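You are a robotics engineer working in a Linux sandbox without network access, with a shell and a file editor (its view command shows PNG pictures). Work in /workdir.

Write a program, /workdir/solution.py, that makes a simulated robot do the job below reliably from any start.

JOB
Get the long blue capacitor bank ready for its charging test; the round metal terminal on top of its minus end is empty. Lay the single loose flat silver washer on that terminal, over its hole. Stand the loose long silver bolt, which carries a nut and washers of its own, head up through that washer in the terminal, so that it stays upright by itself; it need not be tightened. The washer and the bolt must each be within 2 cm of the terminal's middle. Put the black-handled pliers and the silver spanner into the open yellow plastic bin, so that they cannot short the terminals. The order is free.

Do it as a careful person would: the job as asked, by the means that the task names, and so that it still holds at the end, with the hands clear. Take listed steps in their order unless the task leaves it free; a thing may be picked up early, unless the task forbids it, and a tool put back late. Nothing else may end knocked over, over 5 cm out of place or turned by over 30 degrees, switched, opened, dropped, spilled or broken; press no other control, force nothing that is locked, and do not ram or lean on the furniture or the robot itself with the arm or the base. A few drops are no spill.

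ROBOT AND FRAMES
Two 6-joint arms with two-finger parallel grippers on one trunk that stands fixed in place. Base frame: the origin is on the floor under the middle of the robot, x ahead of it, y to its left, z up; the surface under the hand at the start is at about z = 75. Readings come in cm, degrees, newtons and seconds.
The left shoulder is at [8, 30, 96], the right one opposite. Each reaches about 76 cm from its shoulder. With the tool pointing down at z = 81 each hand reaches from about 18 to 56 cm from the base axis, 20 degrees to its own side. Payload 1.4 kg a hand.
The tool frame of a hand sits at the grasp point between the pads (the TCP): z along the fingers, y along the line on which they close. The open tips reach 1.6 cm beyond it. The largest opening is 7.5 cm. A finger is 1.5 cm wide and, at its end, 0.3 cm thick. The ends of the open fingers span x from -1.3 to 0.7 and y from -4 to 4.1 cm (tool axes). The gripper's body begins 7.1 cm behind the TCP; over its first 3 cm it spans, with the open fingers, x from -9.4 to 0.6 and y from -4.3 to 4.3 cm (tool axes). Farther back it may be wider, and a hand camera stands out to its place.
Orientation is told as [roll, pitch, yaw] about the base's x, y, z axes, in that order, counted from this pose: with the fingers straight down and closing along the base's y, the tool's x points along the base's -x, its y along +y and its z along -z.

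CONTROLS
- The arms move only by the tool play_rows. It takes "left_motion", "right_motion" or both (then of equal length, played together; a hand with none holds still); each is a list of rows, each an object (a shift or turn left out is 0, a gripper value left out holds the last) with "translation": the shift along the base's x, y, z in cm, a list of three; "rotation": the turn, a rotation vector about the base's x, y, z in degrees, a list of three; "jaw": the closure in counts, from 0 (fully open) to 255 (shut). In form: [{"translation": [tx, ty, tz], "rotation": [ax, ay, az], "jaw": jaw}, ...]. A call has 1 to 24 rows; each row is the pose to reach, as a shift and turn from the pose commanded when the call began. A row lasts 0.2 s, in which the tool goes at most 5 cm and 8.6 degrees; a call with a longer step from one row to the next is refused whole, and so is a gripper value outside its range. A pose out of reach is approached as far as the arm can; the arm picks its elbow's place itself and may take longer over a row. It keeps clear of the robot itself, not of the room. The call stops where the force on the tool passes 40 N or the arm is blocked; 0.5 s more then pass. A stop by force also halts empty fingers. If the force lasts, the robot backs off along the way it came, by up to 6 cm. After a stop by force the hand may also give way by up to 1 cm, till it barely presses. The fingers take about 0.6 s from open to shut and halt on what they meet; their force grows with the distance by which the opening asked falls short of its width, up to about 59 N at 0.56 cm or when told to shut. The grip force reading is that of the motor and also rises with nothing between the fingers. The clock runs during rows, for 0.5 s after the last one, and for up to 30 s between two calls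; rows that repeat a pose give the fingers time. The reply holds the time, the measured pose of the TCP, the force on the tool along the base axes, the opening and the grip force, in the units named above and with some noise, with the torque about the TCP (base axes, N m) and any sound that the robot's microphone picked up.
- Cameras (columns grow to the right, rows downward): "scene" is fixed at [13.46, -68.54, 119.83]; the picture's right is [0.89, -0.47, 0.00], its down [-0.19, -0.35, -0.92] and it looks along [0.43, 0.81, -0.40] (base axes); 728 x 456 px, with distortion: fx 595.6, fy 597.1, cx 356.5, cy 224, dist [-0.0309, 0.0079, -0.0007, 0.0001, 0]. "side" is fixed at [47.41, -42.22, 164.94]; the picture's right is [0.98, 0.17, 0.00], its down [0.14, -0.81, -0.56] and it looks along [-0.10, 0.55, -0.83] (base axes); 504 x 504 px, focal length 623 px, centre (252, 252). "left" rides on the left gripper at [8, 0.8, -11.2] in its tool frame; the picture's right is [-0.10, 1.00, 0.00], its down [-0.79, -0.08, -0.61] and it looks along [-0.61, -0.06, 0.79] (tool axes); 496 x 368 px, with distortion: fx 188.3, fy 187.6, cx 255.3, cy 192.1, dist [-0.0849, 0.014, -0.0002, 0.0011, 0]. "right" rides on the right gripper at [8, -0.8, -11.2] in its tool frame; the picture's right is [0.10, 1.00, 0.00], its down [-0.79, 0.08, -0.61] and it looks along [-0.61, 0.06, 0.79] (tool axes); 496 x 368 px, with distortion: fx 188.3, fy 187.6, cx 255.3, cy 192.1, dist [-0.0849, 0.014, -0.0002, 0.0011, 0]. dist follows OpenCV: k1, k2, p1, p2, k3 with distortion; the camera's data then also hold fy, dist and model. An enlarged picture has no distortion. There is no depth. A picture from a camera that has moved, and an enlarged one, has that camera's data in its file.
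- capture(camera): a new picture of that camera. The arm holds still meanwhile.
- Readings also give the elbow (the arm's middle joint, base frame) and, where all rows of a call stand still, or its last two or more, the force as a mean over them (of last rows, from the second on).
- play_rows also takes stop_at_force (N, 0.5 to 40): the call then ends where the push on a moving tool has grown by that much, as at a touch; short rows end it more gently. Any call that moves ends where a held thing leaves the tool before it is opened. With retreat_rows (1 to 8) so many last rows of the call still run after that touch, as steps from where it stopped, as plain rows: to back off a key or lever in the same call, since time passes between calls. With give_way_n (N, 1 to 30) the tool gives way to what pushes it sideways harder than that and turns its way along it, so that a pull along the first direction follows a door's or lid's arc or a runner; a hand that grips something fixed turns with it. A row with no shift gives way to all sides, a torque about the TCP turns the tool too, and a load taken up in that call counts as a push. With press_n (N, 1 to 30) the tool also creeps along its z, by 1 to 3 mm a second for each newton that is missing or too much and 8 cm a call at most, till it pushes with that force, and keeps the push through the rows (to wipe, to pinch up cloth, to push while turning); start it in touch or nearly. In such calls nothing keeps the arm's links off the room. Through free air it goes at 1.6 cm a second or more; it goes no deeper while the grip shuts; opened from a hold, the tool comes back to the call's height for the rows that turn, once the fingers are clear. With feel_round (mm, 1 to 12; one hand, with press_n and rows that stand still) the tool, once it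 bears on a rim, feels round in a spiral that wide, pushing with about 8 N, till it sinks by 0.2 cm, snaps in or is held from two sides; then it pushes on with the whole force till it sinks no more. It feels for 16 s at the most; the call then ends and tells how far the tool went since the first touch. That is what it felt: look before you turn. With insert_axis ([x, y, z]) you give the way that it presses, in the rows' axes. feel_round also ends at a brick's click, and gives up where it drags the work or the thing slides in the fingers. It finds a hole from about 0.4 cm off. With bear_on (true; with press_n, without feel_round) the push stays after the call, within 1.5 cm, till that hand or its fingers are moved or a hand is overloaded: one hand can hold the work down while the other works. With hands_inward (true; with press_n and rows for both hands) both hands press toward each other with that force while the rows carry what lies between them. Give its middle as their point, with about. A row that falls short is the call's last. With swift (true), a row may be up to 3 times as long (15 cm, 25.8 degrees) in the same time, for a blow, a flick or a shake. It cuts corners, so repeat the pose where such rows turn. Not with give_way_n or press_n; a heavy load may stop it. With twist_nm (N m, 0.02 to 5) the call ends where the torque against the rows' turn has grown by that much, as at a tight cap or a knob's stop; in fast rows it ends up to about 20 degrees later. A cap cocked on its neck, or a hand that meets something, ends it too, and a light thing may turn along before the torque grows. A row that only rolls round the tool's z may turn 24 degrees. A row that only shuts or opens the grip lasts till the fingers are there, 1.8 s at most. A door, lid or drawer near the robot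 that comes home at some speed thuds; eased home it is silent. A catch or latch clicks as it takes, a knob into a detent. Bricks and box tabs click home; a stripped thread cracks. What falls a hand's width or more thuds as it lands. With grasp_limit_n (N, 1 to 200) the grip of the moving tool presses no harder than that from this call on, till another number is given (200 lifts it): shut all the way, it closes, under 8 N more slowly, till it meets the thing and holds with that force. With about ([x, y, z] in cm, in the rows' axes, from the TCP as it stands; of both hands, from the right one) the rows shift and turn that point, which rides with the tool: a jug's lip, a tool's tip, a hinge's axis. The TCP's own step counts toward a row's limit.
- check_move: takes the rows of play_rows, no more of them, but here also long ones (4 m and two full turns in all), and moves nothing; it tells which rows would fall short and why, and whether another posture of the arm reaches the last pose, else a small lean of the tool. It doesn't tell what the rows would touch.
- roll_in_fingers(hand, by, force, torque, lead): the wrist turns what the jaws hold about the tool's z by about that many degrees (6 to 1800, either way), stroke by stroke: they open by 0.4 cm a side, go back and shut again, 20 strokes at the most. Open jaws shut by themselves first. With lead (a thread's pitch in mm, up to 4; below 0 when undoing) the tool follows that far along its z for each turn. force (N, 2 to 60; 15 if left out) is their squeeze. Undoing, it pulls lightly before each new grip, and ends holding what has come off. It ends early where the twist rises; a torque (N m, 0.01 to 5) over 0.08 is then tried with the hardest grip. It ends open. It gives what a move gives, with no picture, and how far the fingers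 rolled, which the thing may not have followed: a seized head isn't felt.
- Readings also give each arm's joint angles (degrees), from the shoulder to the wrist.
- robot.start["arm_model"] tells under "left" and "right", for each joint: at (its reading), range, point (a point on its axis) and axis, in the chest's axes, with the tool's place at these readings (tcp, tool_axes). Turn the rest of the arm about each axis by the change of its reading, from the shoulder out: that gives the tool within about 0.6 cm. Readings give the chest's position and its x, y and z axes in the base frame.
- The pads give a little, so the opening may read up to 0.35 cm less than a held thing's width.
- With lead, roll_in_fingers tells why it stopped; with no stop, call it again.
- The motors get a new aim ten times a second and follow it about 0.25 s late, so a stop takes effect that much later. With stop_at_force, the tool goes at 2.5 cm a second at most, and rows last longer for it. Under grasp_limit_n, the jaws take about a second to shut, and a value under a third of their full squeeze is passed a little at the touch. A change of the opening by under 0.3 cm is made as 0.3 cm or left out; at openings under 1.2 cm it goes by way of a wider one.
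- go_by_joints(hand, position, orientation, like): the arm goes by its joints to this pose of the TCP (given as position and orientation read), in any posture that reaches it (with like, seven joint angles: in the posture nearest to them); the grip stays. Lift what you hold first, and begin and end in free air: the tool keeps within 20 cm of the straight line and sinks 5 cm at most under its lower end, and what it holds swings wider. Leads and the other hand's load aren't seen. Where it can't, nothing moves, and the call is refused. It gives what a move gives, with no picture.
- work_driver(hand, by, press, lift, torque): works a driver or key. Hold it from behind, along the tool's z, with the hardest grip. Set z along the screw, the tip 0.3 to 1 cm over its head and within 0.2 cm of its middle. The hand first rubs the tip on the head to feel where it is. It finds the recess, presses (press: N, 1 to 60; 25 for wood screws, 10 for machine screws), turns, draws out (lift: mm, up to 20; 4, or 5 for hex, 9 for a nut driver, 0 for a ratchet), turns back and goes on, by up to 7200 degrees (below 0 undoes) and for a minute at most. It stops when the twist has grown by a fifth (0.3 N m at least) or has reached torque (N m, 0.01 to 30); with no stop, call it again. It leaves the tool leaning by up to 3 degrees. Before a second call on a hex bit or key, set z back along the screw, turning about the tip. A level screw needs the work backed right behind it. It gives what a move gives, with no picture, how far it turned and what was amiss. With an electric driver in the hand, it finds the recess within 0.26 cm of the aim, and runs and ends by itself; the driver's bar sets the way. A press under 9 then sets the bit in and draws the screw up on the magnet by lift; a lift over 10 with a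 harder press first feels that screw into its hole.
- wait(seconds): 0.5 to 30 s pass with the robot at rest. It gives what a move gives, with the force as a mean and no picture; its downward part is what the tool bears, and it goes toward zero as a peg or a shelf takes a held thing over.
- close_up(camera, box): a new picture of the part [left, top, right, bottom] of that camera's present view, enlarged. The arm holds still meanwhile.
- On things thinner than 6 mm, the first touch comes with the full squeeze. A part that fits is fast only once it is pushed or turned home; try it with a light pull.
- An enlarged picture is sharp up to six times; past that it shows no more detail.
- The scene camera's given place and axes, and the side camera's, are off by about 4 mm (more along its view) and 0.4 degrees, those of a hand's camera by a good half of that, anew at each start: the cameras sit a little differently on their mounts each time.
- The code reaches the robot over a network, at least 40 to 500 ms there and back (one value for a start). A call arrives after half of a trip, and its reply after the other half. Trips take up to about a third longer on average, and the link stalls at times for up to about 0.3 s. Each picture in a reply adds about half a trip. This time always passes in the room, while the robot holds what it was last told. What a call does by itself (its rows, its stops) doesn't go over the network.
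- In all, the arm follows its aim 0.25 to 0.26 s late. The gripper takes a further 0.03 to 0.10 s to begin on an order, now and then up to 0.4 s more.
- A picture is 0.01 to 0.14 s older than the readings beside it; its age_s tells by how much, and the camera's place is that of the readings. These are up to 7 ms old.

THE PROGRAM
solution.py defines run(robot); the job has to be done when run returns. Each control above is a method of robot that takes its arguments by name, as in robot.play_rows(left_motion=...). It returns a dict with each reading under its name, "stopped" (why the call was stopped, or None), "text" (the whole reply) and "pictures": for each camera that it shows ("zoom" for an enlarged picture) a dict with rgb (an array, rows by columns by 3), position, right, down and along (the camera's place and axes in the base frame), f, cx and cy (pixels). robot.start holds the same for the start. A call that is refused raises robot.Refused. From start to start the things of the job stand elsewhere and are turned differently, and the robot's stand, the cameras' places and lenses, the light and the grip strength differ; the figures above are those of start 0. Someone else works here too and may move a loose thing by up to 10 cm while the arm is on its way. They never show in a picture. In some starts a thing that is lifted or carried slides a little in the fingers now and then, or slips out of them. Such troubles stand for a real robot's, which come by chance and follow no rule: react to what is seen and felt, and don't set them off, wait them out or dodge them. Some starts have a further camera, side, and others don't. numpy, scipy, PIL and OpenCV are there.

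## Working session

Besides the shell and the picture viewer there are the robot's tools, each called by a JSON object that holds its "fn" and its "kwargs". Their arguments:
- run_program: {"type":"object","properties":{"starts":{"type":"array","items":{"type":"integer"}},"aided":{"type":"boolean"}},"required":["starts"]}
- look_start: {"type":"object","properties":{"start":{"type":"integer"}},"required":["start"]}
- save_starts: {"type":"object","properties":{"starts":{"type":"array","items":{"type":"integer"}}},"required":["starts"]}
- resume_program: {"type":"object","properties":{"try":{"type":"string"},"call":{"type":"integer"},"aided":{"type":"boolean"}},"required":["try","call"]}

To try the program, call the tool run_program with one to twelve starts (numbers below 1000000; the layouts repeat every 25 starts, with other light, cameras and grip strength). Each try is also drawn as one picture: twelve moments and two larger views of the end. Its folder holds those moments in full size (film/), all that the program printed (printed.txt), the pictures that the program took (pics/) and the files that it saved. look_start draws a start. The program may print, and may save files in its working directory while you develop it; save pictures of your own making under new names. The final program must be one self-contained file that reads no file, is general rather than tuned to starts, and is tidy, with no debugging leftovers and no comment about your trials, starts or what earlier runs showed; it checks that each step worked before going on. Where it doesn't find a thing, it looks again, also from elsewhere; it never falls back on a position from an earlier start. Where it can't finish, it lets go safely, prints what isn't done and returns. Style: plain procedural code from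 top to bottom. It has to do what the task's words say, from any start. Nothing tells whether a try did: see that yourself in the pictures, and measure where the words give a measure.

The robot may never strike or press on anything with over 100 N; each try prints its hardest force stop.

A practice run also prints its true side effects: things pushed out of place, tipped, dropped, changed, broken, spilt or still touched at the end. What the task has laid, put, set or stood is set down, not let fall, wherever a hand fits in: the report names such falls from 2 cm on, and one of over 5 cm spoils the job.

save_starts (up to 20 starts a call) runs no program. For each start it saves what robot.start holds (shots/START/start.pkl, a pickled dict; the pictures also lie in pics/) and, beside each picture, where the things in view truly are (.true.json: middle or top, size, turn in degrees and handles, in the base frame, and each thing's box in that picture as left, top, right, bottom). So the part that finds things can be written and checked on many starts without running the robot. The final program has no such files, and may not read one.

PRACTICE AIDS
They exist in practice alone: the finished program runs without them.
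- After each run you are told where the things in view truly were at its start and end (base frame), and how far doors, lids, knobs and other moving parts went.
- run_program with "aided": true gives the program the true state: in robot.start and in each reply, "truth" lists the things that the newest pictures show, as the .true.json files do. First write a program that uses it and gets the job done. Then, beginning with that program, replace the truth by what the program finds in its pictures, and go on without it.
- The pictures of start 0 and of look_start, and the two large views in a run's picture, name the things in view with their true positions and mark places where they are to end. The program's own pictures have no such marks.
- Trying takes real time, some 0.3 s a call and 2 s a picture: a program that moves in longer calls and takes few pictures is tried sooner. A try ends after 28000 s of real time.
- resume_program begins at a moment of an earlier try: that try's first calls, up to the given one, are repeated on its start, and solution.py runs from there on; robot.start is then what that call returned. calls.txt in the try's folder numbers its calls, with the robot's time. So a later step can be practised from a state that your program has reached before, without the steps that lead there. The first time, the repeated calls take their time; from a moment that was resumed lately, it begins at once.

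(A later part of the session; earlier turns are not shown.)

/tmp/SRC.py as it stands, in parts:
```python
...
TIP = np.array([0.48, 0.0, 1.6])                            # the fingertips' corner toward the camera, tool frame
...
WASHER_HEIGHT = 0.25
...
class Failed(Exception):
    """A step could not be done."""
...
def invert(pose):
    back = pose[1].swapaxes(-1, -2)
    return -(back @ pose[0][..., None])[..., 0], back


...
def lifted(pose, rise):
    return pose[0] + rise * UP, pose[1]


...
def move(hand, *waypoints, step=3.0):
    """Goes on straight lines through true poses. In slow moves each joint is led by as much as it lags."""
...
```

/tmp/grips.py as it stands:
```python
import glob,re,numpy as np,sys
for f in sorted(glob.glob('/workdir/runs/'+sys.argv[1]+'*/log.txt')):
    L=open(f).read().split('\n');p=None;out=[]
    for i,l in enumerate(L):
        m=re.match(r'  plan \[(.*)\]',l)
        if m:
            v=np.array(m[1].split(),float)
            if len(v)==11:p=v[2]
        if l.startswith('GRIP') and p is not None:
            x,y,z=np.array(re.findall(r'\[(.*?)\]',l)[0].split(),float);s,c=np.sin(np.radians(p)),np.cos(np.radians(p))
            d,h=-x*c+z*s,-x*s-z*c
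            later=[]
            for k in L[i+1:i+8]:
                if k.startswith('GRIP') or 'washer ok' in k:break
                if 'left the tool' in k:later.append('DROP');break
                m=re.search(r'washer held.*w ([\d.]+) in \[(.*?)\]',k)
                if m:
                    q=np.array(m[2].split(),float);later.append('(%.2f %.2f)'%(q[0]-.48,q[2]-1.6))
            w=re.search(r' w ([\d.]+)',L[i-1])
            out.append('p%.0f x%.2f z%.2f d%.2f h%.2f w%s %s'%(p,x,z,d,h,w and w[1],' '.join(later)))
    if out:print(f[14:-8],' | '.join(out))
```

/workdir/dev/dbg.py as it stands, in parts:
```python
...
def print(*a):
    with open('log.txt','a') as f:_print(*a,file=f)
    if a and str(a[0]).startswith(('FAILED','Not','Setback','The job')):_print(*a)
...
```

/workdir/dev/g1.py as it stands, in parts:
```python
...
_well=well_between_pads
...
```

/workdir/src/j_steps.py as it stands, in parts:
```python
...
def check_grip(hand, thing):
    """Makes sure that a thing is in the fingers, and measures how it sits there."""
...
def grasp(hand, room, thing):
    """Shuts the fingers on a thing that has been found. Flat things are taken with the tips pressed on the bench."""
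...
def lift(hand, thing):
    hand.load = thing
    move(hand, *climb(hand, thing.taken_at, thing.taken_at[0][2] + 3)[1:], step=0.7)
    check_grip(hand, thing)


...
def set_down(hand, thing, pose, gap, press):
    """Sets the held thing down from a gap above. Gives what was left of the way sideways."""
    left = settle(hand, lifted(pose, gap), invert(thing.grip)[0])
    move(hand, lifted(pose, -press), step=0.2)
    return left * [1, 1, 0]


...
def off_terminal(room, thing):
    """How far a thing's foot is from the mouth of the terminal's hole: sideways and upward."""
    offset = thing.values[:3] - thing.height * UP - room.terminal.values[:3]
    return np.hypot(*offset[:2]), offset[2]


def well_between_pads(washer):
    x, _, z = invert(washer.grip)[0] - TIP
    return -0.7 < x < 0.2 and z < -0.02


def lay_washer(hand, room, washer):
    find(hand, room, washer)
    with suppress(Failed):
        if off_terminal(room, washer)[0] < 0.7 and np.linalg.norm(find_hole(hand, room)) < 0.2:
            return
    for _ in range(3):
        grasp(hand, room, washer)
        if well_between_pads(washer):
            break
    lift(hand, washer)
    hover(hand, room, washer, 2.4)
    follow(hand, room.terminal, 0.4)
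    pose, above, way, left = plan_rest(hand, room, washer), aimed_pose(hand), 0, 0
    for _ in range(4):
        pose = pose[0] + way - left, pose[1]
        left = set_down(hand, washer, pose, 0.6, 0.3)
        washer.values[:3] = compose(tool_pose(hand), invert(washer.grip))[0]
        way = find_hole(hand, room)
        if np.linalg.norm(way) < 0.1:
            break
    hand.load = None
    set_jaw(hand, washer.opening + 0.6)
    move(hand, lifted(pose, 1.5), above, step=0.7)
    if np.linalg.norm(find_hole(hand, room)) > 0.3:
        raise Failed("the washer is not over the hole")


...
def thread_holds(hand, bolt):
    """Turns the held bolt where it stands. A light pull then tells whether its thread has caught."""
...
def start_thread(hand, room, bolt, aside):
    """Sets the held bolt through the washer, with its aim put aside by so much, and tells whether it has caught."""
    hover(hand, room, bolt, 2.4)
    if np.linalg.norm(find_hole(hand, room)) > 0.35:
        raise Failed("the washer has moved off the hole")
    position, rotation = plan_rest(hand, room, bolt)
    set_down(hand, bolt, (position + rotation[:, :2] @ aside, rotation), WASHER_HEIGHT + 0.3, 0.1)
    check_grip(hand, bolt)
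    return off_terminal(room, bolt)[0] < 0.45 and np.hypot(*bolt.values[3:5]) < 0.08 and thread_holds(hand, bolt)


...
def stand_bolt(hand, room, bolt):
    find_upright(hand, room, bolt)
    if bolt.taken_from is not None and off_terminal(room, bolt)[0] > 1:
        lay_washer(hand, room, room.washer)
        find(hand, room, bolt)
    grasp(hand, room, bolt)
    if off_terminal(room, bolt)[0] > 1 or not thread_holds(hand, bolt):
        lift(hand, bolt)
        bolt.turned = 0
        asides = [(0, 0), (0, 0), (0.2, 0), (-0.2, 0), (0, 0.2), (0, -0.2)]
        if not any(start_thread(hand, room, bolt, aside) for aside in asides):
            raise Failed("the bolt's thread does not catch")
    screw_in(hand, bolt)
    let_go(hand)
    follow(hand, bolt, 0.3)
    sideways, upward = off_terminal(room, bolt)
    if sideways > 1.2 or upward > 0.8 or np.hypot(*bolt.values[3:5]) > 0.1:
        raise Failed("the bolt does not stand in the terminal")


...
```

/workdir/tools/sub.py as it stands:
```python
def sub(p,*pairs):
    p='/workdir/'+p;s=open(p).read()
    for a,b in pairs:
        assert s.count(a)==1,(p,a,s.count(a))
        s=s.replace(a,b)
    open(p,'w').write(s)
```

```bash
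cd /workdir && cat src/h_room.py src/z_run.py src/a_head.py; cat dev/g1.py dev/h.py mk.sh fin.sh
```

```text
# ---------------------------------------------------------------- what is known of the things

def make_thing(name, outline, hull, **known):
    """A thing's description, in its own frame.

    hull, solids: points round it, and boxes of it that the hand must keep out of.
    clear: the share of its outline that shows when it is truly there.
    twist, lean: how unsure its heading is, and its slopes on the bench and on the terminal.
    symmetry, grip_height, behind: the steps of yaw in which it can be taken, and where the fingertips go.
    opening, width, force: the fingers before the grip, and what they read and press with in it.
    grips, rests: the ranges that choose() may use for grip_pose() and rest_pose().
    slant: how far from lengthwise it may lie on its target. stroke: how far it is turned there at a time.
    """
    low, high = hull.min(0), hull.max(0)
    usual = dict(middle=(low + high) / 2, height=-low[2], radius=np.linalg.norm(high - low) / 2 + 1.0,
                 values=None, grip=None, taken_from=None, twist=0, lean=(0, 0), headings=[0], symmetry=1,
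                 behind=0.0, flat=True, tolerance=(0.06, 0.12), force=200, slant=90, stroke=0)
    return SimpleNamespace(name=name, outline=outline, hull=hull, **(usual | known))


def block_points(back, front, half_width, low, high):
    return np.vstack([rectangle(back, front, half_width, z) for z in (low, high)])


def fixed(value=0):
    return value, value, value, 1


def make_room():
    any_yaw = (-210, 210, 0, 9999)
    upright_in_middle = [fixed(), fixed(), fixed(), any_yaw, fixed(), fixed()]
    room = SimpleNamespace(views=[], clear_spot=SimpleNamespace(values=None, floor=0.0))
    room.body = SimpleNamespace(values=np.zeros(7), solids=[
        ((0, -45, 0), (18.5, 45, 84)), ((0, -38, 84), (17, -22, 102)), ((0, 22, 84), (17, 38, 102))])
    room.bank = SimpleNamespace(values=None, solids=[
        ((-18.7, -3.1, 0), (18.7, 3.1, 13.4)), ((-18.3, -1.5, 0), (-15.3, 1.5, 19))])
    room.bin = make_thing(
        "bin", bin_outline, block_points(-11.5, 11.5, 7.2, 0, 12.3), clear=0.3, twist=3, floor=0.3,
        solids=[((-11.6, -7.3, 0), (-10.1, 7.3, 12.3)), ((11.1, -7.3, 0), (11.6, 7.3, 6.9)),
                ((-11.6, 6.8, 0), (11.6, 7.3, 12.3)), ((-11.6, -7.3, 0), (11.6, -6.8, 12.3)),
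                ((11.1, 5.9, 0), (11.6, 7.3, 12.3)), ((11.1, -7.3, 0), (11.6, -5.9, 12.3))])
    room.terminal = make_thing(
        "terminal", terminal_outline, block_points(-1.1, 1.1, 1.1, -0.8, 0), clear=0.4, floor=0.0)
    room.spanner = make_thing(
        "spanner", spanner_outline, block_points(-8.7, 8.7, 1.5, -0.4, 0.4),
        clear=0.32, twist=6, headings=range(0, 360, 4), target=room.bin, slant=25,
        symmetry=180, grip_height=0.05, tolerance=(0.2, 0.2), opening=3.2, width=(0.8, 1.8),
        grips=[(-4, 4, 0, 3), any_yaw, (0, 38, 8, 30), (-8, 8, 0, 6), (-10, 10, 0, 10)],
        rests=[(-2, 2, 0, 5), (-4.5, 4.5, 3.5, 3), (0, 1, 0, 0.5), any_yaw, (-9, 9, 0, 5), (-14, 14, 0, 20)])
    room.pliers = make_thing(
        "pliers", pliers_outline,
        np.vstack([block_points(-11.5, -4, 3.2, -0.6, 0.6), block_points(-4, 5, 1.3, -0.5, 0.5)]),
        clear=0.32, twist=6, headings=range(0, 360, 4), target=room.bin, slant=25,
        symmetry=180, grip_height=-0.15, tolerance=(0.2, 0.2), opening=4.0, width=(1.8, 3.2),
        grips=[fixed(-1.6), any_yaw, (0, 38, 8, 30), (-8, 8, 0, 8), (-14, 14, 0, 14)],
        rests=[(-2, 2, 0, 5), (-2.5, 2.5, -1.5, 3), (0, 1.6, 0, 1.5), any_yaw, (-12, 12, 0, 9), (-8, 8, 0, 8)])
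    room.washer = make_thing(
        "washer", washer_outline, block_points(-1.2, 1.2, 1.2, -WASHER_HEIGHT, 0),
        clear=0.36, lean=(0, 0.12), target=room.terminal,
        grip_height=0.2, behind=0.14, opening=3.3, width=(2.1, 2.6), force=12,
        grips=[fixed(), any_yaw, (10, 38, 10, 15), fixed(), fixed()], rests=upright_in_middle)
    room.bolt = make_thing(
        "bolt", bolt_outline, block_points(-1.35, 1.35, 1.35, 0, 6.8), solids=[((-1.35, -1.35, 0), (1.35, 1.35, 6.8))],
        clear=0.38, lean=(0.03, 0.03), target=room.terminal, stroke=60, turned=0,
        grip_height=5.1, behind=0.4, flat=False, opening=3.2, width=(1.3, 2.1),
        grips=[fixed(), any_yaw, (10, 35, 10, 15), fixed(), fixed()], rests=upright_in_middle)
    spot = [(2, 8, 5.5, 2), (-3, 2, 0, 2), fixed()]
    stand_up = ([fixed(-2.3), fixed(), (38, 45, 45, 5), fixed(), fixed()], [*spot, any_yaw, fixed(-95.2), fixed()])
    lay_anew = ([(-0.6, 2.65, -0.6, 1.5), any_yaw, (0, 45, 20, 30), (-8, 8, 0, 8), (-14, 14, 0, 14)],
                [*spot, (-180, 180, 15, 60), fixed(), fixed()])
    room.fallen_bolt = make_thing(
        "fallen bolt", fallen_bolt_outline, block_points(-3.4, 3.4, 1.36, -1.12, 1.6),
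        clear=0.28, twist=12, headings=range(0, 360, 6), target=room.clear_spot, moves=[stand_up, lay_anew],
        symmetry=180, grip_height=-0.3, tolerance=(0.15, 0.2), opening=4.0, width=(0.4, 2.9))
    return room


def run(robot):
    hands, room = [make_hand(robot, name) for name in ("left", "right")], make_room()
    undone = []
    for tool in (room.spanner, room.pliers):
        if not persist(stow, tool, hands, room):
            undone.append(f"the {tool.name} into the bin")
    if not persist(lay_washer, room.washer, hands, room):
        undone += ["the washer onto the terminal", "the bolt into the terminal"]
    elif not persist(stand_bolt, room.bolt, hands, room):
        undone.append("the bolt into the terminal")
    print(f"Not done: {', '.join(undone)}." if undone else "The job is done.")
"""Washer and bolt onto the bank's empty terminal; pliers and spanner into the bin.

Lengths are in cm and angles in degrees. A pose is a pair (position, rotation matrix), or a
pair of arrays of them. Poses are true ones, in the base frame, unless they are called "read".
"""
from contextlib import suppress
from types import SimpleNamespace

import cv2
import numpy as np
from scipy.optimize import least_squares
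from scipy.spatial.transform import Rotation

UP = np.array([0.0, 0.0, 1.0])
TOOL_DOWN = np.diag([-1.0, 1.0, -1.0])
JOINTS = [0, 1, 3, 4, 5, 6]                                 # the third reading is a dummy
JOINT_LAG = np.array([0.17, 0.6, 0.35, 0.4, 0.3, 0.3])      # how far friction holds a joint back
JOINT_STIFFNESS = np.array([140, 140, 140, 17, 17, 17])     # N cm for each degree
FULL_OPENING = 7.5
TIP = np.array([0.48, 0.0, 1.6])                            # the fingertips' corner toward the camera, tool frame
BENCH = 75.0
CRUISE = 101.0                                              # at this height a hand and its load clear everything
WASHER_HEIGHT = 0.25
TERMINAL = np.array([16.8, 0.0, 14.3])                      # from the middle of the bank's foot


class Failed(Exception):
    """A step could not be done."""


class NoWay(Failed):
    """No pose was found for something; nothing has moved."""


class Slipped(Failed):
    """A thing is not, or no longer, in the fingers."""


# ---------------------------------------------------------------- geometry

def turn(vector):
    return cv2.Rodrigues(np.radians(np.asarray(vector, float)))[0]


def turn_vector(rotation):
    return Rotation.from_matrix(rotation).as_rotvec(degrees=True)


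def stacked(*parts):
    return np.stack(np.broadcast_arrays(*parts), axis=-1).astype(float)


def swung(yaw, pitch=0.0, roll=0.0):
    return Rotation.from_euler("ZYX", stacked(yaw, -pitch, roll), degrees=True).as_matrix()


def attitude(yaw, pitch=0.0, roll=0.0):
    """Tool rotation; with pitch the fingers lean from straight down toward the heading yaw."""
    return swung(yaw, pitch, roll) @ TOOL_DOWN


def heading(yaw):
    return np.array([np.cos(np.radians(yaw)), np.sin(np.radians(yaw)), 0.0])


def bearing(vector):
    return np.degrees(np.arctan2(vector[1], vector[0]))


def unit(vector):
    return vector / np.linalg.norm(vector, axis=-1, keepdims=True)


def nearest_rotation(columns):
    u, _, v = np.linalg.svd(np.array(columns, float).T)
    return u @ v


def compose(outer, inner):
    return outer[0] + (outer[1] @ inner[0][..., None])[..., 0], outer[1] @ inner[1]


def invert(pose):
    back = pose[1].swapaxes(-1, -2)
    return -(back @ pose[0][..., None])[..., 0], back


def placed(pose, points):
    return pose[0][..., None, :] + np.asarray(points, float) @ pose[1].swapaxes(-1, -2)


def by_tip(point, rotation):
    """The tool pose that has the fingertips at a point."""
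    return point - rotation @ TIP, rotation


def lifted(pose, rise):
    return pose[0] + rise * UP, pose[1]


def turned(pose, centre, angle):
    """The pose turned about the plumb line through a centre."""
    rotation = swung(angle)
    return centre + (pose[0] - centre) @ rotation.T, rotation @ pose[1]


def between(start, end, step, swing):
    """Poses from start (left out) to end on a straight line."""
    shift, vector = end[0] - start[0], turn_vector(end[1] @ start[1].T)
    count = int(max(np.linalg.norm(shift) / step, np.linalg.norm(vector) / swing)) + 1
    return [(start[0] + shift * k / count, turn(vector * k / count) @ start[1])
            for k in range(1, count + 1)]


_persist=persist
def persist(step,thing,hands,room):
    out=_persist(step,thing,hands,room);ck(thing.name,hands,room);return out
_map=map_room
def map_room(hands,room):
    _map(hands,room);print('bank',room.bank.values,'bin',room.bin.values)
    if not os.path.exists('mapped.pkl'):ck('mapped',hands,room)
def go(robot):
    hands, room = [make_hand(robot, name) for name in ("left", "right")], make_room()
    undone = []
    for tool in (room.spanner, room.pliers):
        if not persist(stow, tool, hands, room):
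            undone.append(f"the {tool.name} into the bin")
    if not persist(lay_washer, room.washer, hands, room):
        undone += ["the washer onto the terminal", "the bolt into the terminal"]
    elif not persist(stand_bolt, room.bolt, hands, room):
        undone.append("the bolt into the terminal")
    print(f"Not done: {', '.join(undone)}." if undone else "The job is done.")
def run(robot):
    robot=Counted(robot);ROBOT[0]=robot
    try:go(robot)
    finally:save(robot)
_well=well_between_pads
def well_between_pads(w):print('GRIP',invert(w.grip)[0]-TIP);return _well(w)
def run(robot):
    robot=Counted(robot);ROBOT[0]=robot
    try:go(robot)
    finally:save(robot)
ROBOT=[None]
NAMES=dict(washer='washer',bolt='minus terminal bolt',pliers='pliers',spanner='spanner',bin='parts bin',**{'fallen bolt':'minus terminal bolt'},terminal='supercapacitor bank')
_measure=measure
def measure(hand,thing,values,*a,**k):
    TAG[0]=thing.name;n=len(LOG);out=_measure(hand,thing,values,*a,**k);f=max(LOG[-1].fits,key=lambda f:f[2])
    t=truth(ROBOT[0],NAMES[thing.name])
    print(' ',CALLS[0],thing.name,'ok  ' if out is not None else 'MISS','%.2f'%f[2],f[1],'d',(f[1]-values)[[0,1,2,5]],'w',opening(hand),'tip',placed(tool_pose(hand),[TIP])[0],*((t['centre'],t['yaw'],t['tilt']) if t else()))
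    TAG[0]='';return out
_choose=choose
def choose(cost,ranges):
    out=_choose(cost,ranges)
    if len(ranges)>2:print('  plan',np.round(out[0],1),'%.1f'%out[1])
    return out
_survey=survey
def survey(hand,rise):
    TAG[0]='survey';out=_survey(hand,rise);TAG[0]='';return out
_calibrate=calibrate
def calibrate(hands,views):
    out=_calibrate(hands,views);print('matches',out);return out
_settle=settle
def settle(hand,pose,*a,**k):
    n=CALLS[0];out=_settle(hand,pose,*a,**k);print('     settle',CALLS[0]-n,out);return out
def prepare(robot):
    hands=[make_hand(robot,n) for n in('left','right')]
    room=make_room();map_room(hands,room);print('bank',room.bank.values,'bin',room.bin.values)
    return hands,room
def ck(name,hands,room):
    r=SimpleNamespace(**vars(room));r.views=[SimpleNamespace(**{**vars(v),'hand':v.hand.name}) for v in room.views]
    checkpoint(name,hands,views=r.views,things={k:(t.values,getattr(t,'grip',None)) for k,t in vars(room).items() if k not in('views','body')})
def rs(robot,path):
    hands,st=restore(robot,path);room=make_room()
    for k,(v,g) in st['things'].items():getattr(room,k).values=None if v is None else np.r_[v,0][:7];getattr(room,k).grip=g;getattr(room,k).taken_from=None if g is None else v.copy()
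    for h in hands:h.load=h.load and getattr(room,h.load)
    for v in st['views']:v.hand=hands[v.hand=='right']
    room.views=st['views'];return hands,room
_find_hole=find_hole
def find_hole(hand,room):
    TAG[0]='seat';t=truth(ROBOT[0],'washer')
    try:return _find_hole(hand,room)
    finally:
        w,f=LOG[-1].fits[-2:];t=truth(ROBOT[0],'washer');print(' ',CALLS[0],'seat %.2f %.2f'%(w[2],f[2]),w[1][:3],(f[1]-w[1][:3])[:2],t and t['centre']);TAG[0]=''
_holds=thread_holds
def thread_holds(hand,bolt):
    T=ROOM[0].terminal.values[:3];r=tool_pose(hand)[1];F=np.c_[heading(bearing(r[:,0])),heading(bearing(r[:,1])),UP];a=(bolt.values[:3]-T)@F
    out=_holds(hand,bolt);print('HOLDS',out,a,(bolt.values[:3]-T)@F);return out
ROOM=[None];_room=make_room
def make_room():ROOM[0]=_room();return ROOM[0]
_check=check_grip
def check_grip(hand,thing):
    TAG[0]=thing.name;n=len(LOG)
    try:_check(hand,thing)
    finally:
        t=truth(ROBOT[0],NAMES[thing.name]);TAG[0]=''
        print(' ',CALLS[0],thing.name,'held',*(['%.2f'%f[2] for f in LOG[-1].fits] if len(LOG)>n else []),thing.values,'w',opening(hand),'in',invert(thing.grip)[0],*((t['centre'],t['tilt']) if t else()))
#!/bin/bash
cd /workdir; cat src/[a-y]_*.py dev/dbg.py dev/h.py dev/$1.py > solution.py
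#!/bin/bash
cd /workdir; cat src/[a-z]_*.py > solution.py; python -c "import solution"; wc -l solution.py; md5sum solution.py
```

```bash
cd /workdir && cat src/g_plan.py src/i_see.py
```

```text
# ---------------------------------------------------------------- room to move

def spaced(*corners):
    """Points along a line through some corners, less than a centimetre apart."""
    return polyline(corners, np.int32(np.linalg.norm(np.diff(corners, axis=0), axis=1) / 0.9) + 1)


def rectangle(back, front, half_width, z):
    return spaced(*[(x, y * half_width, z) for x, y in ((back, -1), (front, -1), (front, 1), (back, 1), (back, -1))])


def hand_points(width):
    """Points on the edges of the gripper and its camera, all but the fingertips."""
    z, back, thick = FINGER[1:].T
    finger = spaced(*stacked(back, width / 2 + thick, z), *stacked(TIP[0], width / 2 + thick, z)[::-1])
    upright = spaced((-9.4, 4.3, -6.5), (-9.4, 4.3, -9.3), (-9.4, 3.0, -12.4), (-7.3, 3.0, -15.0))
    camera = [spaced((7.2, y, -12.5), (8.7, y, -11.0), (10.2, y, -12.5)) for y in (-1.9, 0.0, 1.9)]
    return np.vstack([*mirrored(finger, upright), rectangle(-9.4, 0.6, 4.3, -6.5), rectangle(-9.4, 0.6, 4.3, -9.3)[::2],
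                      spaced((-1.4, 0, -12.7), (8.0, 0, -12.7)), *camera])


def obstacles(room, without=None):
    """Boxes, as a pose with the low and the high corner, round the robot's body and the tall things on the bench."""
    boxes = [(values_pose(thing.values), *box) for thing in (room.body, room.bank, room.bin, room.bolt)
             if thing is not without and thing.values is not None for box in thing.solids]
    return [(invert(pose), np.add(low, high) / 2, np.subtract(high, low) / 2) for pose, low, high in boxes]


def clearance(points, boxes):
    """The least distance from the points to the boxes; negative where one is inside."""
    gaps = []
    for back, middle, half in boxes:
        beyond = np.abs(points @ back[1].T + (back[0] - middle)) - half
        gaps.append(np.sqrt((np.maximum(beyond, 0) ** 2).sum(-1).min(-1)) + np.minimum(beyond.max(-1).min(-1), 0))
    return np.min(gaps, axis=0)


def tightness(hand, pose, points, boxes):
    """About 1 where the points pass an obstacle by 1 cm or a joint is 4 degrees from its limit; less is better."""
    gaps = stacked(clearance(placed(pose, points), boxes), reach_margin(hand, pose) / 4)
    wrist = (rough_joints(hand, pose)[..., 4:] - hand.zeros[4:]) / [60, 200]
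    return np.exp((1 - np.maximum(gaps, -2)) / 0.4).sum(-1) + (wrist ** 2).sum(-1)


def choose(cost, ranges):
    """The values with the least cost, by several random searches side by side, and that cost.

    Each range is: lowest, highest, preferred value, and the departure from it that costs 1.
    """
    random = np.random.default_rng(0)
    low, high, preferred, slack = np.array(ranges, float).T
    count = 4 * np.count_nonzero(high > low)
    trials = random.uniform(low, high, (count, 60, len(low)))
    for spread in np.geomspace(0.25, 0.01, count // 2 + 4):
        costs = cost(np.vstack(trials).T).reshape(count, -1) + (((trials - preferred) / slack) ** 2).sum(2)
        best = trials[np.arange(count), costs.argmin(1)]
        steps = random.normal(size=(count, 16, len(low))) * (random.random((count, 16, len(low))) < 0.5)
        trials = np.clip(best[:, None] + spread * (high - low) * steps, low, high)
        trials[:, 0] = best
    values = best[costs.min(1).argmin()]
    return values, cost(values[:, None])[0]


def vantage(hand, room, spots, swing=0.0):
    """A pose high up from which the hand's camera has a free view of some spots. It points at the first."""
    def pose(values):
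        rotation = attitude(bearing(spot - hand.pivots[0]) + values[0], values[1])
        along = rotation[..., 2]
        return spot + along * (max(CRUISE, spot[2] + 9) - spot[2]) / along[..., 2:], rotation

    def cost(values):
        lens = compose(pose(values), hand.camera)[0]
        hidden = [clearance(np.linspace(point + 0.5 * UP, lens, 40, axis=1)[:, 3:], boxes) < 0.6 for point in spots]
        return tightness(hand, pose(values), hand_points(FULL_OPENING), boxes) + 4 * np.mean(hidden, axis=0)

    spot, boxes = spots[0], obstacles(room)
    values, tight = choose(cost, [(-100, 100, swing, 40), (-15, 50, 0, 30)])
    if tight > 9:
        raise NoWay(f"the {hand.name} hand cannot look there")
    return pose(values)


def grip_pose(thing, values):
    """The tool's pose in a thing's frame, for a shift along the thing, a yaw, a pitch, a roll and a skew."""
    shift, yaw, pitch, roll, skew = values
    yaw = np.round(yaw / thing.symmetry) * thing.symmetry + skew
    behind = thing.behind * swung(yaw)[..., 0]
    return by_tip(stacked(shift, 0, thing.grip_height) - behind, attitude(yaw, pitch, roll))


def rest_pose(thing, values):
    """A thing's pose on its target, for the place of its middle, the gap under it, a yaw, a pitch and a roll."""
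    x, y, gap, yaw, pitch, roll = values
    lengthwise = np.round(yaw / 180) * 180
    rotation = swung(lengthwise + (yaw - lengthwise) * thing.slant / 90, pitch, roll)
    middle = rotation @ thing.middle
    position = stacked(x - middle[..., 0], y - middle[..., 1],
                       thing.target.floor + gap - (rotation[..., 2, :] @ thing.hull.T).min(-1))
    return compose(values_pose(thing.target.values), (position, rotation))


def rest_tightness(hand, room, thing, grip, values):
    """How tight it is where a thing is set down and on the way there, and how far it has left to sink."""
    rest, boxes = rest_pose(thing, values), obstacles(room, thing)
    pose = compose(rest, grip)
    points, load = hand_points(thing.opening), placed(invert(grip), thing.hull)
    points = np.concatenate([np.broadcast_to(points, load.shape[:-2] + points.shape), load], axis=-2)
    lowest = rest_pose(thing, np.array(thing.rests)[:, 2])
    sink = (placed(rest, [thing.middle]) - placed(lowest, [thing.middle]))[..., 0, 2]
    later = turned(pose, rest[0], -thing.stroke) if thing.stroke else raised(hand, pose, 9)
    return ((sink / 1.3) ** 4 + tightness(hand, pose, points, boxes)
            + 0.3 * sum(tightness(hand, other, points, boxes) for other in (raised(hand, pose, 4), later)))


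def plan_grip(hand, room, thing):
    """The grip with which there is room both to take a thing and to set it down.

    Also gives its skew: the fingers turn the thing by that much as they shut.
    """
    def cost(values):
        pose = compose(values_pose(thing.values), grip_pose(thing, values[:5]))
        return (tightness(hand, pose, points, obstacles(room, thing))
                + rest_tightness(hand, room, thing, grip_pose(thing, (*values[:4], 0)), values[5:]))

    points = np.vstack([hand_points(thing.opening), spaced(hand.camera[0], TIP)[:-3]])
    values, tight = choose(cost, thing.grips + thing.rests)
    if tight > 10:
        raise NoWay(f"there is no room to take the {thing.name}")
    return grip_pose(thing, values[:5]), values[4]


def plan_rest(hand, room, thing):
    """The tool's pose for setting the held thing down."""
    values, tight = choose(lambda values: rest_tightness(hand, room, thing, thing.grip, values), thing.rests)
    if tight > 12:
        raise NoWay(f"there is no room to set the {thing.name} down")
    return compose(rest_pose(thing, values), thing.grip)


# ---------------------------------------------------------------- finding things

def middle_of(thing, values):
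    return placed(values_pose(values), [thing.middle])[0]


def outline_ends(thing, values):
    """A thing's middle, and the points that lie farthest from it along its heading."""
    reach = (thing.hull[:, 0].max() - thing.middle[0]) * np.array([[0, 0, 0], [-1, 0, 0], [1, 0, 0]])
    return placed(values_pose(values), thing.middle + reach)


def spread(thing, slack, tilt=0.0):
    """How far each of a thing's values may be off, when its place may be off by the slack."""
    return [slack, slack, min(slack, 0.3), tilt, tilt, slack * thing.twist, 3.0 * (thing.outline is pliers_outline)]


def both_ways(values):
    return [np.r_[values[:5], values[5] + flip, 0] for flip in (0, 180)]


def lookalikes(thing, values):
    """The values, and others with which the thing has much the same outline."""
    if thing.outline is spanner_outline:
        return [np.r_[values[:6], face] for face in (0, 1)]
    if thing.outline is fallen_bolt_outline:
        return both_ways(values)
    return [values]


def fit_thing(views, thing, values, slack):
    """Fits a thing near a place. Gives its values and the share of its outline that shows."""
    doubts = spread(thing, slack, thing.lean[int(values[2] > BENCH + 3)])
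    fits = [fit_outline(views, thing.outline, start, doubts) for start in lookalikes(thing, values)]
    return max(fits, key=lambda fit: fit[1])


def measure(hand, thing, values, slack, doubt=1.0):
    """Takes a close picture and fits a thing there. Gives its values, or None if too little of it shows."""
    view = look(hand, middle_of(thing, values), thing.radius + 2 * slack)
    found, share = fit_thing([view], thing, values, slack)
    return found if share > thing.clear * doubt and abs(found[2] - values[2]) < 1.2 else None


def follow(hand, thing, slack, doubt=None):
    """Measures a thing again, near where it was."""
    values = measure(hand, thing, thing.values, slack, doubt or 0.55 + 0.7 * slack)
    if values is None:
        raise Failed(f"the {thing.name} cannot be seen in the expected place")
    thing.values = values


def look_round(hand, room, forms, spot):
    """Looks at the surroundings of a spot from two sides, and gives the likeliest places there of a thing's forms."""
    views = []
    for swing in (-30, 30):
        with suppress(NoWay):
            travel(hand, vantage(hand, room, spot[None] + forms[0].height * UP, swing))
            views.append(look(hand, spot, 13 + forms[0].radius))
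    places = [(fit_thing(views, form, values, 0.4)[1] / form.clear * 0.95 ** rank, form, values)
              for form in forms for rank, values in enumerate(search(views, form, spot[2], spot))]
    return [place[1:] for place in sorted(places, key=lambda place: -place[0])[:2]]


def guesses(hand, room, forms):
    """Where a thing may be, and in which form, the likeliest first. When they run out, the hand looks for more."""
    thing, mouth = forms[0], room.terminal.values[:3]
    known = [(form, form.values) for form in forms if form.values is not None]
    yield from known
    if thing.taken_from is None:
        yield from ((thing, values) for values in search(room.views, thing, BENCH)[:2])
    elif thing.target is room.terminal:
        yield thing, np.r_[mouth + thing.height * UP, 0, 0, 0, 0]
    hint = (known[0][1] if known else mouth)[:2]
    yield from look_round(hand, room, forms, np.r_[hint, BENCH])
    if thing.target is room.terminal:
        yield from look_round(hand, room, [thing], mouth - 0.45 * UP)
    spots = [np.array([x, y, BENCH]) for x in (34, 52) for y in range(-32, 49, 16) if y * hand.side > -20]
    for spot in sorted(spots, key=lambda spot: np.linalg.norm(spot[:2] - hint)):
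        yield from look_round(hand, room, forms, spot)


def find(hand, room, *forms):
    """Makes sure where a thing is, with a close picture from above. Gives the form in which it was found."""
    for form, guess in guesses(hand, room, forms):
        with suppress(NoWay):
            travel(hand, vantage(hand, room, outline_ends(form, guess)))
            values = measure(hand, form, guess, 0.5, 1.1)
            if values is not None:
                for other in forms:
                    other.values = values if other is form else None
                return form
    raise NoWay(f"the {hand.name} camera does not find the {forms[0].name}")


def find_terminal(hand, room, bank):
    """Looks at the bank's ends, the nearer one first, for the terminal that is empty."""
    ends = both_ways(bank)
    tops = [placed(values_pose(end), [TERMINAL])[0] for end in ends]
    if room.terminal.values is not None and min(np.linalg.norm(tops - room.terminal.values[:3], axis=1)) < 2.5:
        return
    for end, top in sorted(zip(ends, tops), key=lambda pair: np.linalg.norm(pair[1])):
        room.bank.values = end
        for swing in (0, 40):
            travel(hand, vantage(hand, room, top[None], swing))
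            room.terminal.values = measure(hand, room.terminal, np.r_[top, 0, 0, 0, 0], 0.7)
            if room.terminal.values is not None:
                end[:2] += room.terminal.values[:2] - top[:2]
                return
    raise Failed("no empty terminal is to be seen")


def find_hole(hand, room):
    """Measures the washer on the terminal, and the hole through it. Gives the level way from one to the other."""
    washer, terminal = room.washer, room.terminal
    view = look(hand, washer.values[:3], 2.8)
    values, share = fit_outline([view], washer_outline, np.r_[washer.values[:3], 0, 0, 0, 0], spread(washer, 0.4))
    top = values[:3]
    expected = np.r_[(top + terminal.values[:3])[:2] / 2, top[2] - WASHER_HEIGHT]
    mouth, hole_share = fit_outline([view], hole_outline, expected, [0.2, 0.2, 0],
                                    lambda view: washer_window(top, view))
    if share < 0.3 or hole_share < 0.12 or np.linalg.norm((mouth - terminal.values[:3])[:2]) > 0.7:
        raise Failed("the terminal's hole is not to be seen through the washer")
    washer.values, terminal.values[:3] = values, mouth
    return mouth - top + WASHER_HEIGHT * UP


def map_room(hands, room):
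    """Looks over the bench with both hands, and places the bank and the bin by their colours."""
    for hand in hands:
        park(hand)
    views = [view for hand in hands for view in survey(hand, 2 * (room.bank.values is not None))]
    if min(calibrate(hands, views)) < 100:
        raise Failed("the pictures are too poor to measure with")
    bank_score, bank = footprint(views, blue, (37.4, 6.2, 13.6))
    bin_score, box = footprint(views, yellow, (23, 14.5, 12.3))
    if bank_score < 0.15 or bin_score < 0.3:
        raise Failed("the bank or the bin is not to be seen")
    nearest = sorted(views, key=lambda view: np.linalg.norm(view.position - box[:3]))[:8]
    fits = [fit_outline(nearest, bin_outline, values, spread(room.bin, 1.0)) for values in both_ways(box)]
    room.bin.values = max(fits, key=lambda fit: fit[1])[0]
    if room.bolt.values is None and room.fallen_bolt.values is None:
        room.bolt.values = search(views, room.bolt, BENCH)[0]
    hand = min(hands, key=lambda hand: np.linalg.norm(hand.pivots[0] - bank[:3]))
    find_terminal(hand, room, bank)
    park(hand)
    room.views = views
```

```bash
cd /workdir && cat src/b_arm.py; python /tmp/grips.py '0[45]' | tail -60
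```

```text
# ---------------------------------------------------------------- arms

def make_hand(robot, name):
    start = robot.start
    model = start["arm_model"][name]
    chest, axes = np.array(start["chest position"]), nearest_rotation(start["chest axes"])
    hand = SimpleNamespace(
        robot=robot, name=name, side=1 if name == "left" else -1, reading=start,
        home=np.array(model["at"])[JOINTS], limits=np.array(model["range"])[JOINTS],
        pivots=np.array(model["point"])[JOINTS] @ axes.T + chest,
        axes=unit(np.array(model["axis"])[JOINTS] @ axes.T),
        tcp=axes @ model["tcp"] + chest, tool=axes @ nearest_rotation(model["tool_axes"]),
        zeros=np.zeros(6), offsets=np.zeros(6), sag=np.zeros(6), base_shift=np.zeros(3),
        mount_shift=np.zeros(3), mount_turn=np.eye(3), load=None)
    wrist = hand.pivots[5] + hand.axes[5] * ((hand.pivots[4] - hand.pivots[5]) @ hand.axes[5])
    hand.wrist = hand.tool.T @ (wrist - hand.tcp)
    hand.links = np.linalg.norm(np.diff([*hand.pivots[1:4], wrist], axis=0), axis=1)
    hand.zeros = hand.home - inverse(hand, (hand.tcp, hand.tool))
    hand.limits[2, 0] = hand.zeros[2] + 12                  # short of a straight elbow
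    hand.aim = position, rotation = read_pose(hand)
    picture = start["pictures"][name]
    hand.lens = {key: picture[key] for key in ("f", "fy", "cx", "cy", "dist")}
    hand.frame = picture["rgb"].shape[1::-1]
    hand.camera = (rotation.T @ (picture["position"] - position), rotation.T @ picture_axes(picture))
    return hand


def read_pose(hand):
    angles = hand.reading[hand.name + "_orientation"]
    return (np.array(hand.reading[hand.name + "_position"], float),
            Rotation.from_euler("xyz", angles, degrees=True).as_matrix() @ TOOL_DOWN)


def read_joints(hand):
    return np.array(hand.reading[hand.name + "_joint angles"])[JOINTS]


def opening(hand):
    return hand.reading[hand.name + "_width"]


def forward(hand, joints):
    """Tool pose, and each joint's pivot and axis, at these joint angles."""
    rotation, shift, pivots, axes = np.eye(3), np.zeros(3), [], []
    for pivot, axis, angle in zip(hand.pivots, hand.axes, joints - hand.home):
        pivots.append(rotation @ pivot + shift)
        axes.append(rotation @ axis)
        rotation = rotation @ turn(axis * angle)
        shift = pivots[-1] - rotation @ pivot
    return rotation @ hand.tcp + shift, rotation @ hand.tool, np.array(pivots), np.array(axes)


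def inverse(hand, pose):
    """Joint angles for a pose, whatever their limits."""
    position, rotation = pose
    upper, fore, short = hand.links
    x, y, z = np.moveaxis(position + rotation @ hand.wrist - hand.pivots[0], -1, 0)
    swing = np.arctan2(y, x)
    outward, across = ((rotation[..., :2, :] * stacked(np.cos(angle), np.sin(angle))[..., None]).sum(-2)
                       for angle in (swing, swing + np.pi / 2))
    lean = np.arctan2(outward[..., 2], -rotation[..., 2, 2])
    shoulder = hand.pivots[1] - hand.pivots[0]
    out = np.hypot(x, y) - np.hypot(*shoulder[:2]) - short * np.sin(lean)
    up = z - shoulder[2] + short * np.cos(lean)
    bend = np.arccos(np.clip((out ** 2 + up ** 2 - upper ** 2 - fore ** 2) / (2 * upper * fore), -1, 1))
    lift = np.arctan2(out, up) - np.arctan2(fore * np.sin(bend), upper + fore * np.cos(bend))
    return hand.zeros + np.degrees(stacked(
        -hand.side * swing, lift, bend, -lean - lift - bend,
        hand.side * np.arcsin(across[..., 2]), -hand.side * np.arctan2(across[..., 0], across[..., 1])))


def pose_error(hand, joints):
    """Shift and turn from the read pose of the tool to its true pose at these joint readings."""
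    position, rotation, pivots, axes = forward(hand, joints)
    hand_weight = position + rotation @ [-4.4, 0, -14]
    load = np.cross(hand_weight - pivots, axes)[:, 2] / 40
    true_position, true_rotation = forward(hand, joints + hand.offsets + hand.sag * load)[:2]
    return true_position + hand.base_shift - position, true_rotation @ rotation.T


def to_true(hand, pose, joints):
    shift, rotation = pose_error(hand, joints)
    return pose[0] + shift, rotation @ pose[1]


def rough_joints(hand, pose):
    """The joint readings, within a degree, at which the tool truly has a pose."""
    return inverse(hand, (pose[0] - hand.base_shift, pose[1])) - hand.offsets


def to_read(hand, pose):
    """The read pose at which the tool truly has this pose."""
    joints = rough_joints(hand, pose)
    for _ in range(2):
        shift, rotation = pose_error(hand, joints)
        read = (pose[0] - shift, rotation.T @ pose[1])
        joints = inverse(hand, read)
    return read


def reach_margin(hand, pose):
    """Degrees left to the nearest joint limit at a pose; negative where it is out of reach.

    The last degrees of a straightening elbow add little reach, so they count for less.
    """
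    joints = rough_joints(hand, pose)
    return np.minimum((joints - hand.limits[:, 0]) / [1, 1, 3, 1, 1, 1], hand.limits[:, 1] - joints).min(-1)


def raised(hand, pose, rise):
    """The pose higher up, leaned away from the shoulder as far as wrist and elbow need it there."""
    position = pose[0] + rise * UP
    across = unit(np.cross(position - hand.pivots[0], UP))
    lean = np.zeros_like(across[..., :1])
    for step in (16, 16, 8, 4, 2, 1, 0.5, 0):
        rotation = Rotation.from_rotvec(across * (lean + step), degrees=True).as_matrix() @ pose[1]
        joints = rough_joints(hand, (position, rotation))
        short = (joints[..., 3:4] > hand.limits[3, 1] - 5) | (joints[..., 2:3] < hand.limits[2, 0] + 8)
        lean += step * short
    return position, rotation


def tool_pose(hand):
    return to_true(hand, read_pose(hand), read_joints(hand))


def aimed_pose(hand):
    return to_true(hand, hand.aim, inverse(hand, hand.aim))


def hold_here(hand):
    """Makes the pose that the arm has got to its aim."""
    hand.aim, name = read_pose(hand), hand.name
    with suppress(hand.robot.Refused):
        hand.reading = hand.robot.go_by_joints(
            hand=name, position=hand.reading[name + "_position"], orientation=hand.reading[name + "_orientation"],
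            like=hand.reading[name + "_joint angles"])


def play(hand, poses, jaw=None, **options):
    """Sends read poses as rows."""
    for first in range(0, len(poses), 24):
        rows = [{"translation": (position - hand.aim[0]).tolist(),
                 "rotation": turn_vector(rotation @ hand.aim[1].T).tolist(),
                 **({} if jaw is None else {"jaw": jaw})}
                for position, rotation in poses[first:first + 24]]
        try:
            hand.reading = hand.robot.play_rows(**{hand.name + "_motion": rows}, **options)
        except hand.robot.Refused as reason:
            raise Failed(f"a move of the {hand.name} arm was refused: {reason}")
        reason = hand.reading["stopped"]
        if reason:
            hand.aim = read_pose(hand)
            raise (Slipped if "left the tool" in reason else Failed)(reason)
        if "out of reach" in hand.reading["text"]:
            hold_here(hand)
            raise Failed(f"the {hand.name} arm fell short of a pose")
        hand.aim = poses[first + len(rows) - 1]


def move(hand, *waypoints, step=3.0):
    """Goes on straight lines through true poses. In slow moves each joint is led by as much as it lags."""
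    poses = [hand.aim]
    for waypoint in waypoints:
        if reach_margin(hand, waypoint) < -1:
            raise NoWay(f"a pose is out of the {hand.name} arm's reach")
        poses += between(poses[-1], to_read(hand, waypoint), step, min(7.0, 4 * step))
    rows = poses[1:]
    if step <= 1:
        joints = np.array([inverse(hand, pose) for pose in poses])
        leads = JOINT_LAG * np.clip(np.diff(joints, axis=0) / (0.07 * step), -1, 1)
        rows = [forward(hand, angles)[:2] for angles in joints[1:] + leads]
        rows += rows[-1:]
    play(hand, rows + poses[-1:])


def climb(hand, pose, height):
    """Poses from this one straight up to a height."""
    rise = max(height - pose[0][2], 0)
    return [pose] + [raised(hand, pose, part) for part in np.linspace(0, rise, int(np.ceil(rise / 2.5)) + 1)[1:]]


def travel(hand, goal, height=CRUISE, step=3.0):
    """Goes up to a height, across by the joints, and down to the goal."""
    up, down = climb(hand, aimed_pose(hand), height), climb(hand, goal, height)[::-1]
    across = [forward(hand, joints)[:2] for joints in np.linspace(inverse(hand, up[-1]), inverse(hand, down[0]), 6)]
    across = [raised(hand, pose, max(height - pose[0][2], 0)) for pose in across[1:-1]]
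    move(hand, *up[1:], *across, *down, step=step)


def come_to_rest(hand):
    for _ in range(8):
        before = read_pose(hand)[0]
        hand.reading = hand.robot.wait(seconds=0.5)
        if np.linalg.norm(read_pose(hand)[0] - before) < 0.04:
            return


def settle(hand, pose, point=TIP, tolerance=(0.06, 0.12), tries=6):
    """Goes to a pose and nudges the joints past their friction till a point of the tool is in its place.

    The tolerances are sideways and in height. Returns what is left of the way.
    """
    move(hand, pose, step=1.0)
    read, push, before = hand.aim, JOINT_LAG, None
    goal = inverse(hand, read)
    for attempt in range(tries + 1):
        position, rotation = read_pose(hand)
        left = read[0] + read[1] @ point - position - rotation @ point
        if attempt == tries or (np.hypot(*left[:2]) < tolerance[0] and abs(left[2]) < tolerance[1]):
            return left
        behind = goal - inverse(hand, (position, rotation))
        if attempt:
            stuck = (behind * before > 0) & (np.abs(behind) > 0.08)
            push = np.clip(push * np.where(stuck, 1.2, 0.85), 0.6 * JOINT_LAG, 2 * JOINT_LAG)
        before = behind
        beyond = forward(hand, goal + np.sign(behind) * push * (np.abs(behind) > 0.08))[:2]
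        play(hand, between(read, beyond, 1.0, 3.0) + [beyond, read])


def bear_down(hand, force):
    """Leans the fingertips on what they touch. The joints are bent so that nothing pushes sideways."""
    joints = inverse(hand, hand.aim)
    position, rotation, pivots, axes = forward(hand, joints)
    levers = np.cross(position + rotation @ TIP - pivots, axes)[:, 2]
    with suppress(Slipped):
        play(hand, between(hand.aim, forward(hand, joints + force * levers / JOINT_STIFFNESS)[:2], 0.5, 1.0))


def set_jaw(hand, width, force=200):
    """Opens or shuts the fingers to a width, pressing no harder than the force."""
    jaw = int(round(255 * (1 - width / FULL_OPENING)))
    play(hand, [hand.aim] * 4, jaw=jaw, grasp_limit_n=force)
    return opening(hand)


049_start103 p25 x-0.48 z0.05 d0.46 h0.16 w2.26  | p27 x-0.22 z-0.06 d0.17 h0.15 w2.26 (-0.25 -0.12) DROP
049_start106 p13 x-0.42 z-0.23 d0.36 h0.32 w2.29 (-0.44 -0.25) (-0.49 -0.08) | p12 x-0.19 z-0.30 d0.12 h0.33 w2.27 (-0.23 -0.19) (-0.24 -0.15)
049_start107 p20 x-0.24 z-0.21 d0.15 h0.28 w2.29 (-0.23 -0.22) DROP | p27 x-0.40 z0.21 d0.45 h-0.01 w2.21 
```

```bash
cd /workdir && cp -r src src_old6 && python - <<'EOF'
exec(open('/workdir/tools/sub.py').read())
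sub('src/h_room.py',("grip_height=0.2, behind=0.14, opening=3.3","grip_height=0.2, opening=3.3"))
sub('src/j_steps.py',
('''def well_between_pads(washer):
    x, _, z = invert(washer.grip)[0] - TIP
    return -0.7 < x < 0.2 and z < -0.02
''','''def pad_overlap(washer):
    """How far inside the edges of the pads the held washer's middle lies."""
    x, _, z = invert(washer.grip)[0] - TIP
    return min(0.08 - x, x + 0.9, -z)


def take_washer(hand, room, washer):
    """Grips the washer anew till it sits well between the pads, and lifts it."""
    for least in (0.15, 0.13, 0.11, 0.08, 0.05):
        grasp(hand, room, washer)
        if pad_overlap(washer) > least:
            lift(hand, washer)
            return
    raise Failed("the washer does not sit well between the pads")
'''),
('''    for _ in range(3):
        grasp(hand, room, washer)
        if well_between_pads(washer):
            break
    lift(hand, washer)
''','''    take_washer(hand, room, washer)
'''),
('''    set_down(hand, bolt, (position + rotation[:, :2] @ aside, rotation), WASHER_HEIGHT + 0.3, 0.1)
    check_grip(hand, bolt)
    return off_terminal(room, bolt)[0] < 0.45 and np.hypot(*bolt.values[3:5]) < 0.08 and thread_holds(hand, bolt)
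''','''    pose = position + rotation[:, :2] @ aside, rotation
    set_down(hand, bolt, pose, WASHER_HEIGHT + 0.3, 0.1)
    check_grip(hand, bolt)
    if off_terminal(room, bolt)[0] < 0.45 and np.hypot(*bolt.values[3:5]) < 0.08:
        return thread_holds(hand, bolt)
    move(hand, lifted(pose, 1.2), step=0.4)
    return False
'''),
('''[(0, 0), (0, 0), (0.2, 0), (-0.2, 0), (0, 0.2), (0, -0.2)]''','''[(-0.07, 0), (-0.07, 0), (0.1, 0), (-0.25, 0), (-0.07, 0.2), (-0.07, -0.2)]'''))
sub('dev/g1.py',('''_well=well_between_pads
def well_between_pads(w):print('GRIP',invert(w.grip)[0]-TIP);return _well(w)''','''_well=pad_overlap
def pad_overlap(w):print('GRIP',invert(w.grip)[0]-TIP,'%.2f'%_well(w));return _well(w)'''))
EOF
./mk.sh g1 && python -c "import solution" && cat /tmp/grips.py
```

```text
import glob,re,numpy as np,sys
for f in sorted(glob.glob('/workdir/runs/'+sys.argv[1]+'*/log.txt')):
    L=open(f).read().split('\n');p=None;out=[]
    for i,l in enumerate(L):
        m=re.match(r'  plan \[(.*)\]',l)
        if m:
            v=np.array(m[1].split(),float)
            if len(v)==11:p=v[2]
        if l.startswith('GRIP') and p is not None:
            x,y,z=np.array(re.findall(r'\[(.*?)\]',l)[0].split(),float);s,c=np.sin(np.radians(p)),np.cos(np.radians(p))
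            d,h=-x*c+z*s,-x*s-z*c
            later=[]
            for k in L[i+1:i+8]:
                if k.startswith('GRIP') or 'washer ok' in k:break
                if 'left the tool' in k:later.append('DROP');break
                m=re.search(r'washer held.*w ([\d.]+) in \[(.*?)\]',k)
                if m:
                    q=np.array(m[2].split(),float);later.append('(%.2f %.2f)'%(q[0]-.48,q[2]-1.6))
            w=re.search(r' w ([\d.]+)',L[i-1])
            out.append('p%.0f x%.2f z%.2f d%.2f h%.2f w%s %s'%(p,x,z,d,h,w and w[1],' '.join(later)))
    if out:print(f[14:-8],' | '.join(out))
```

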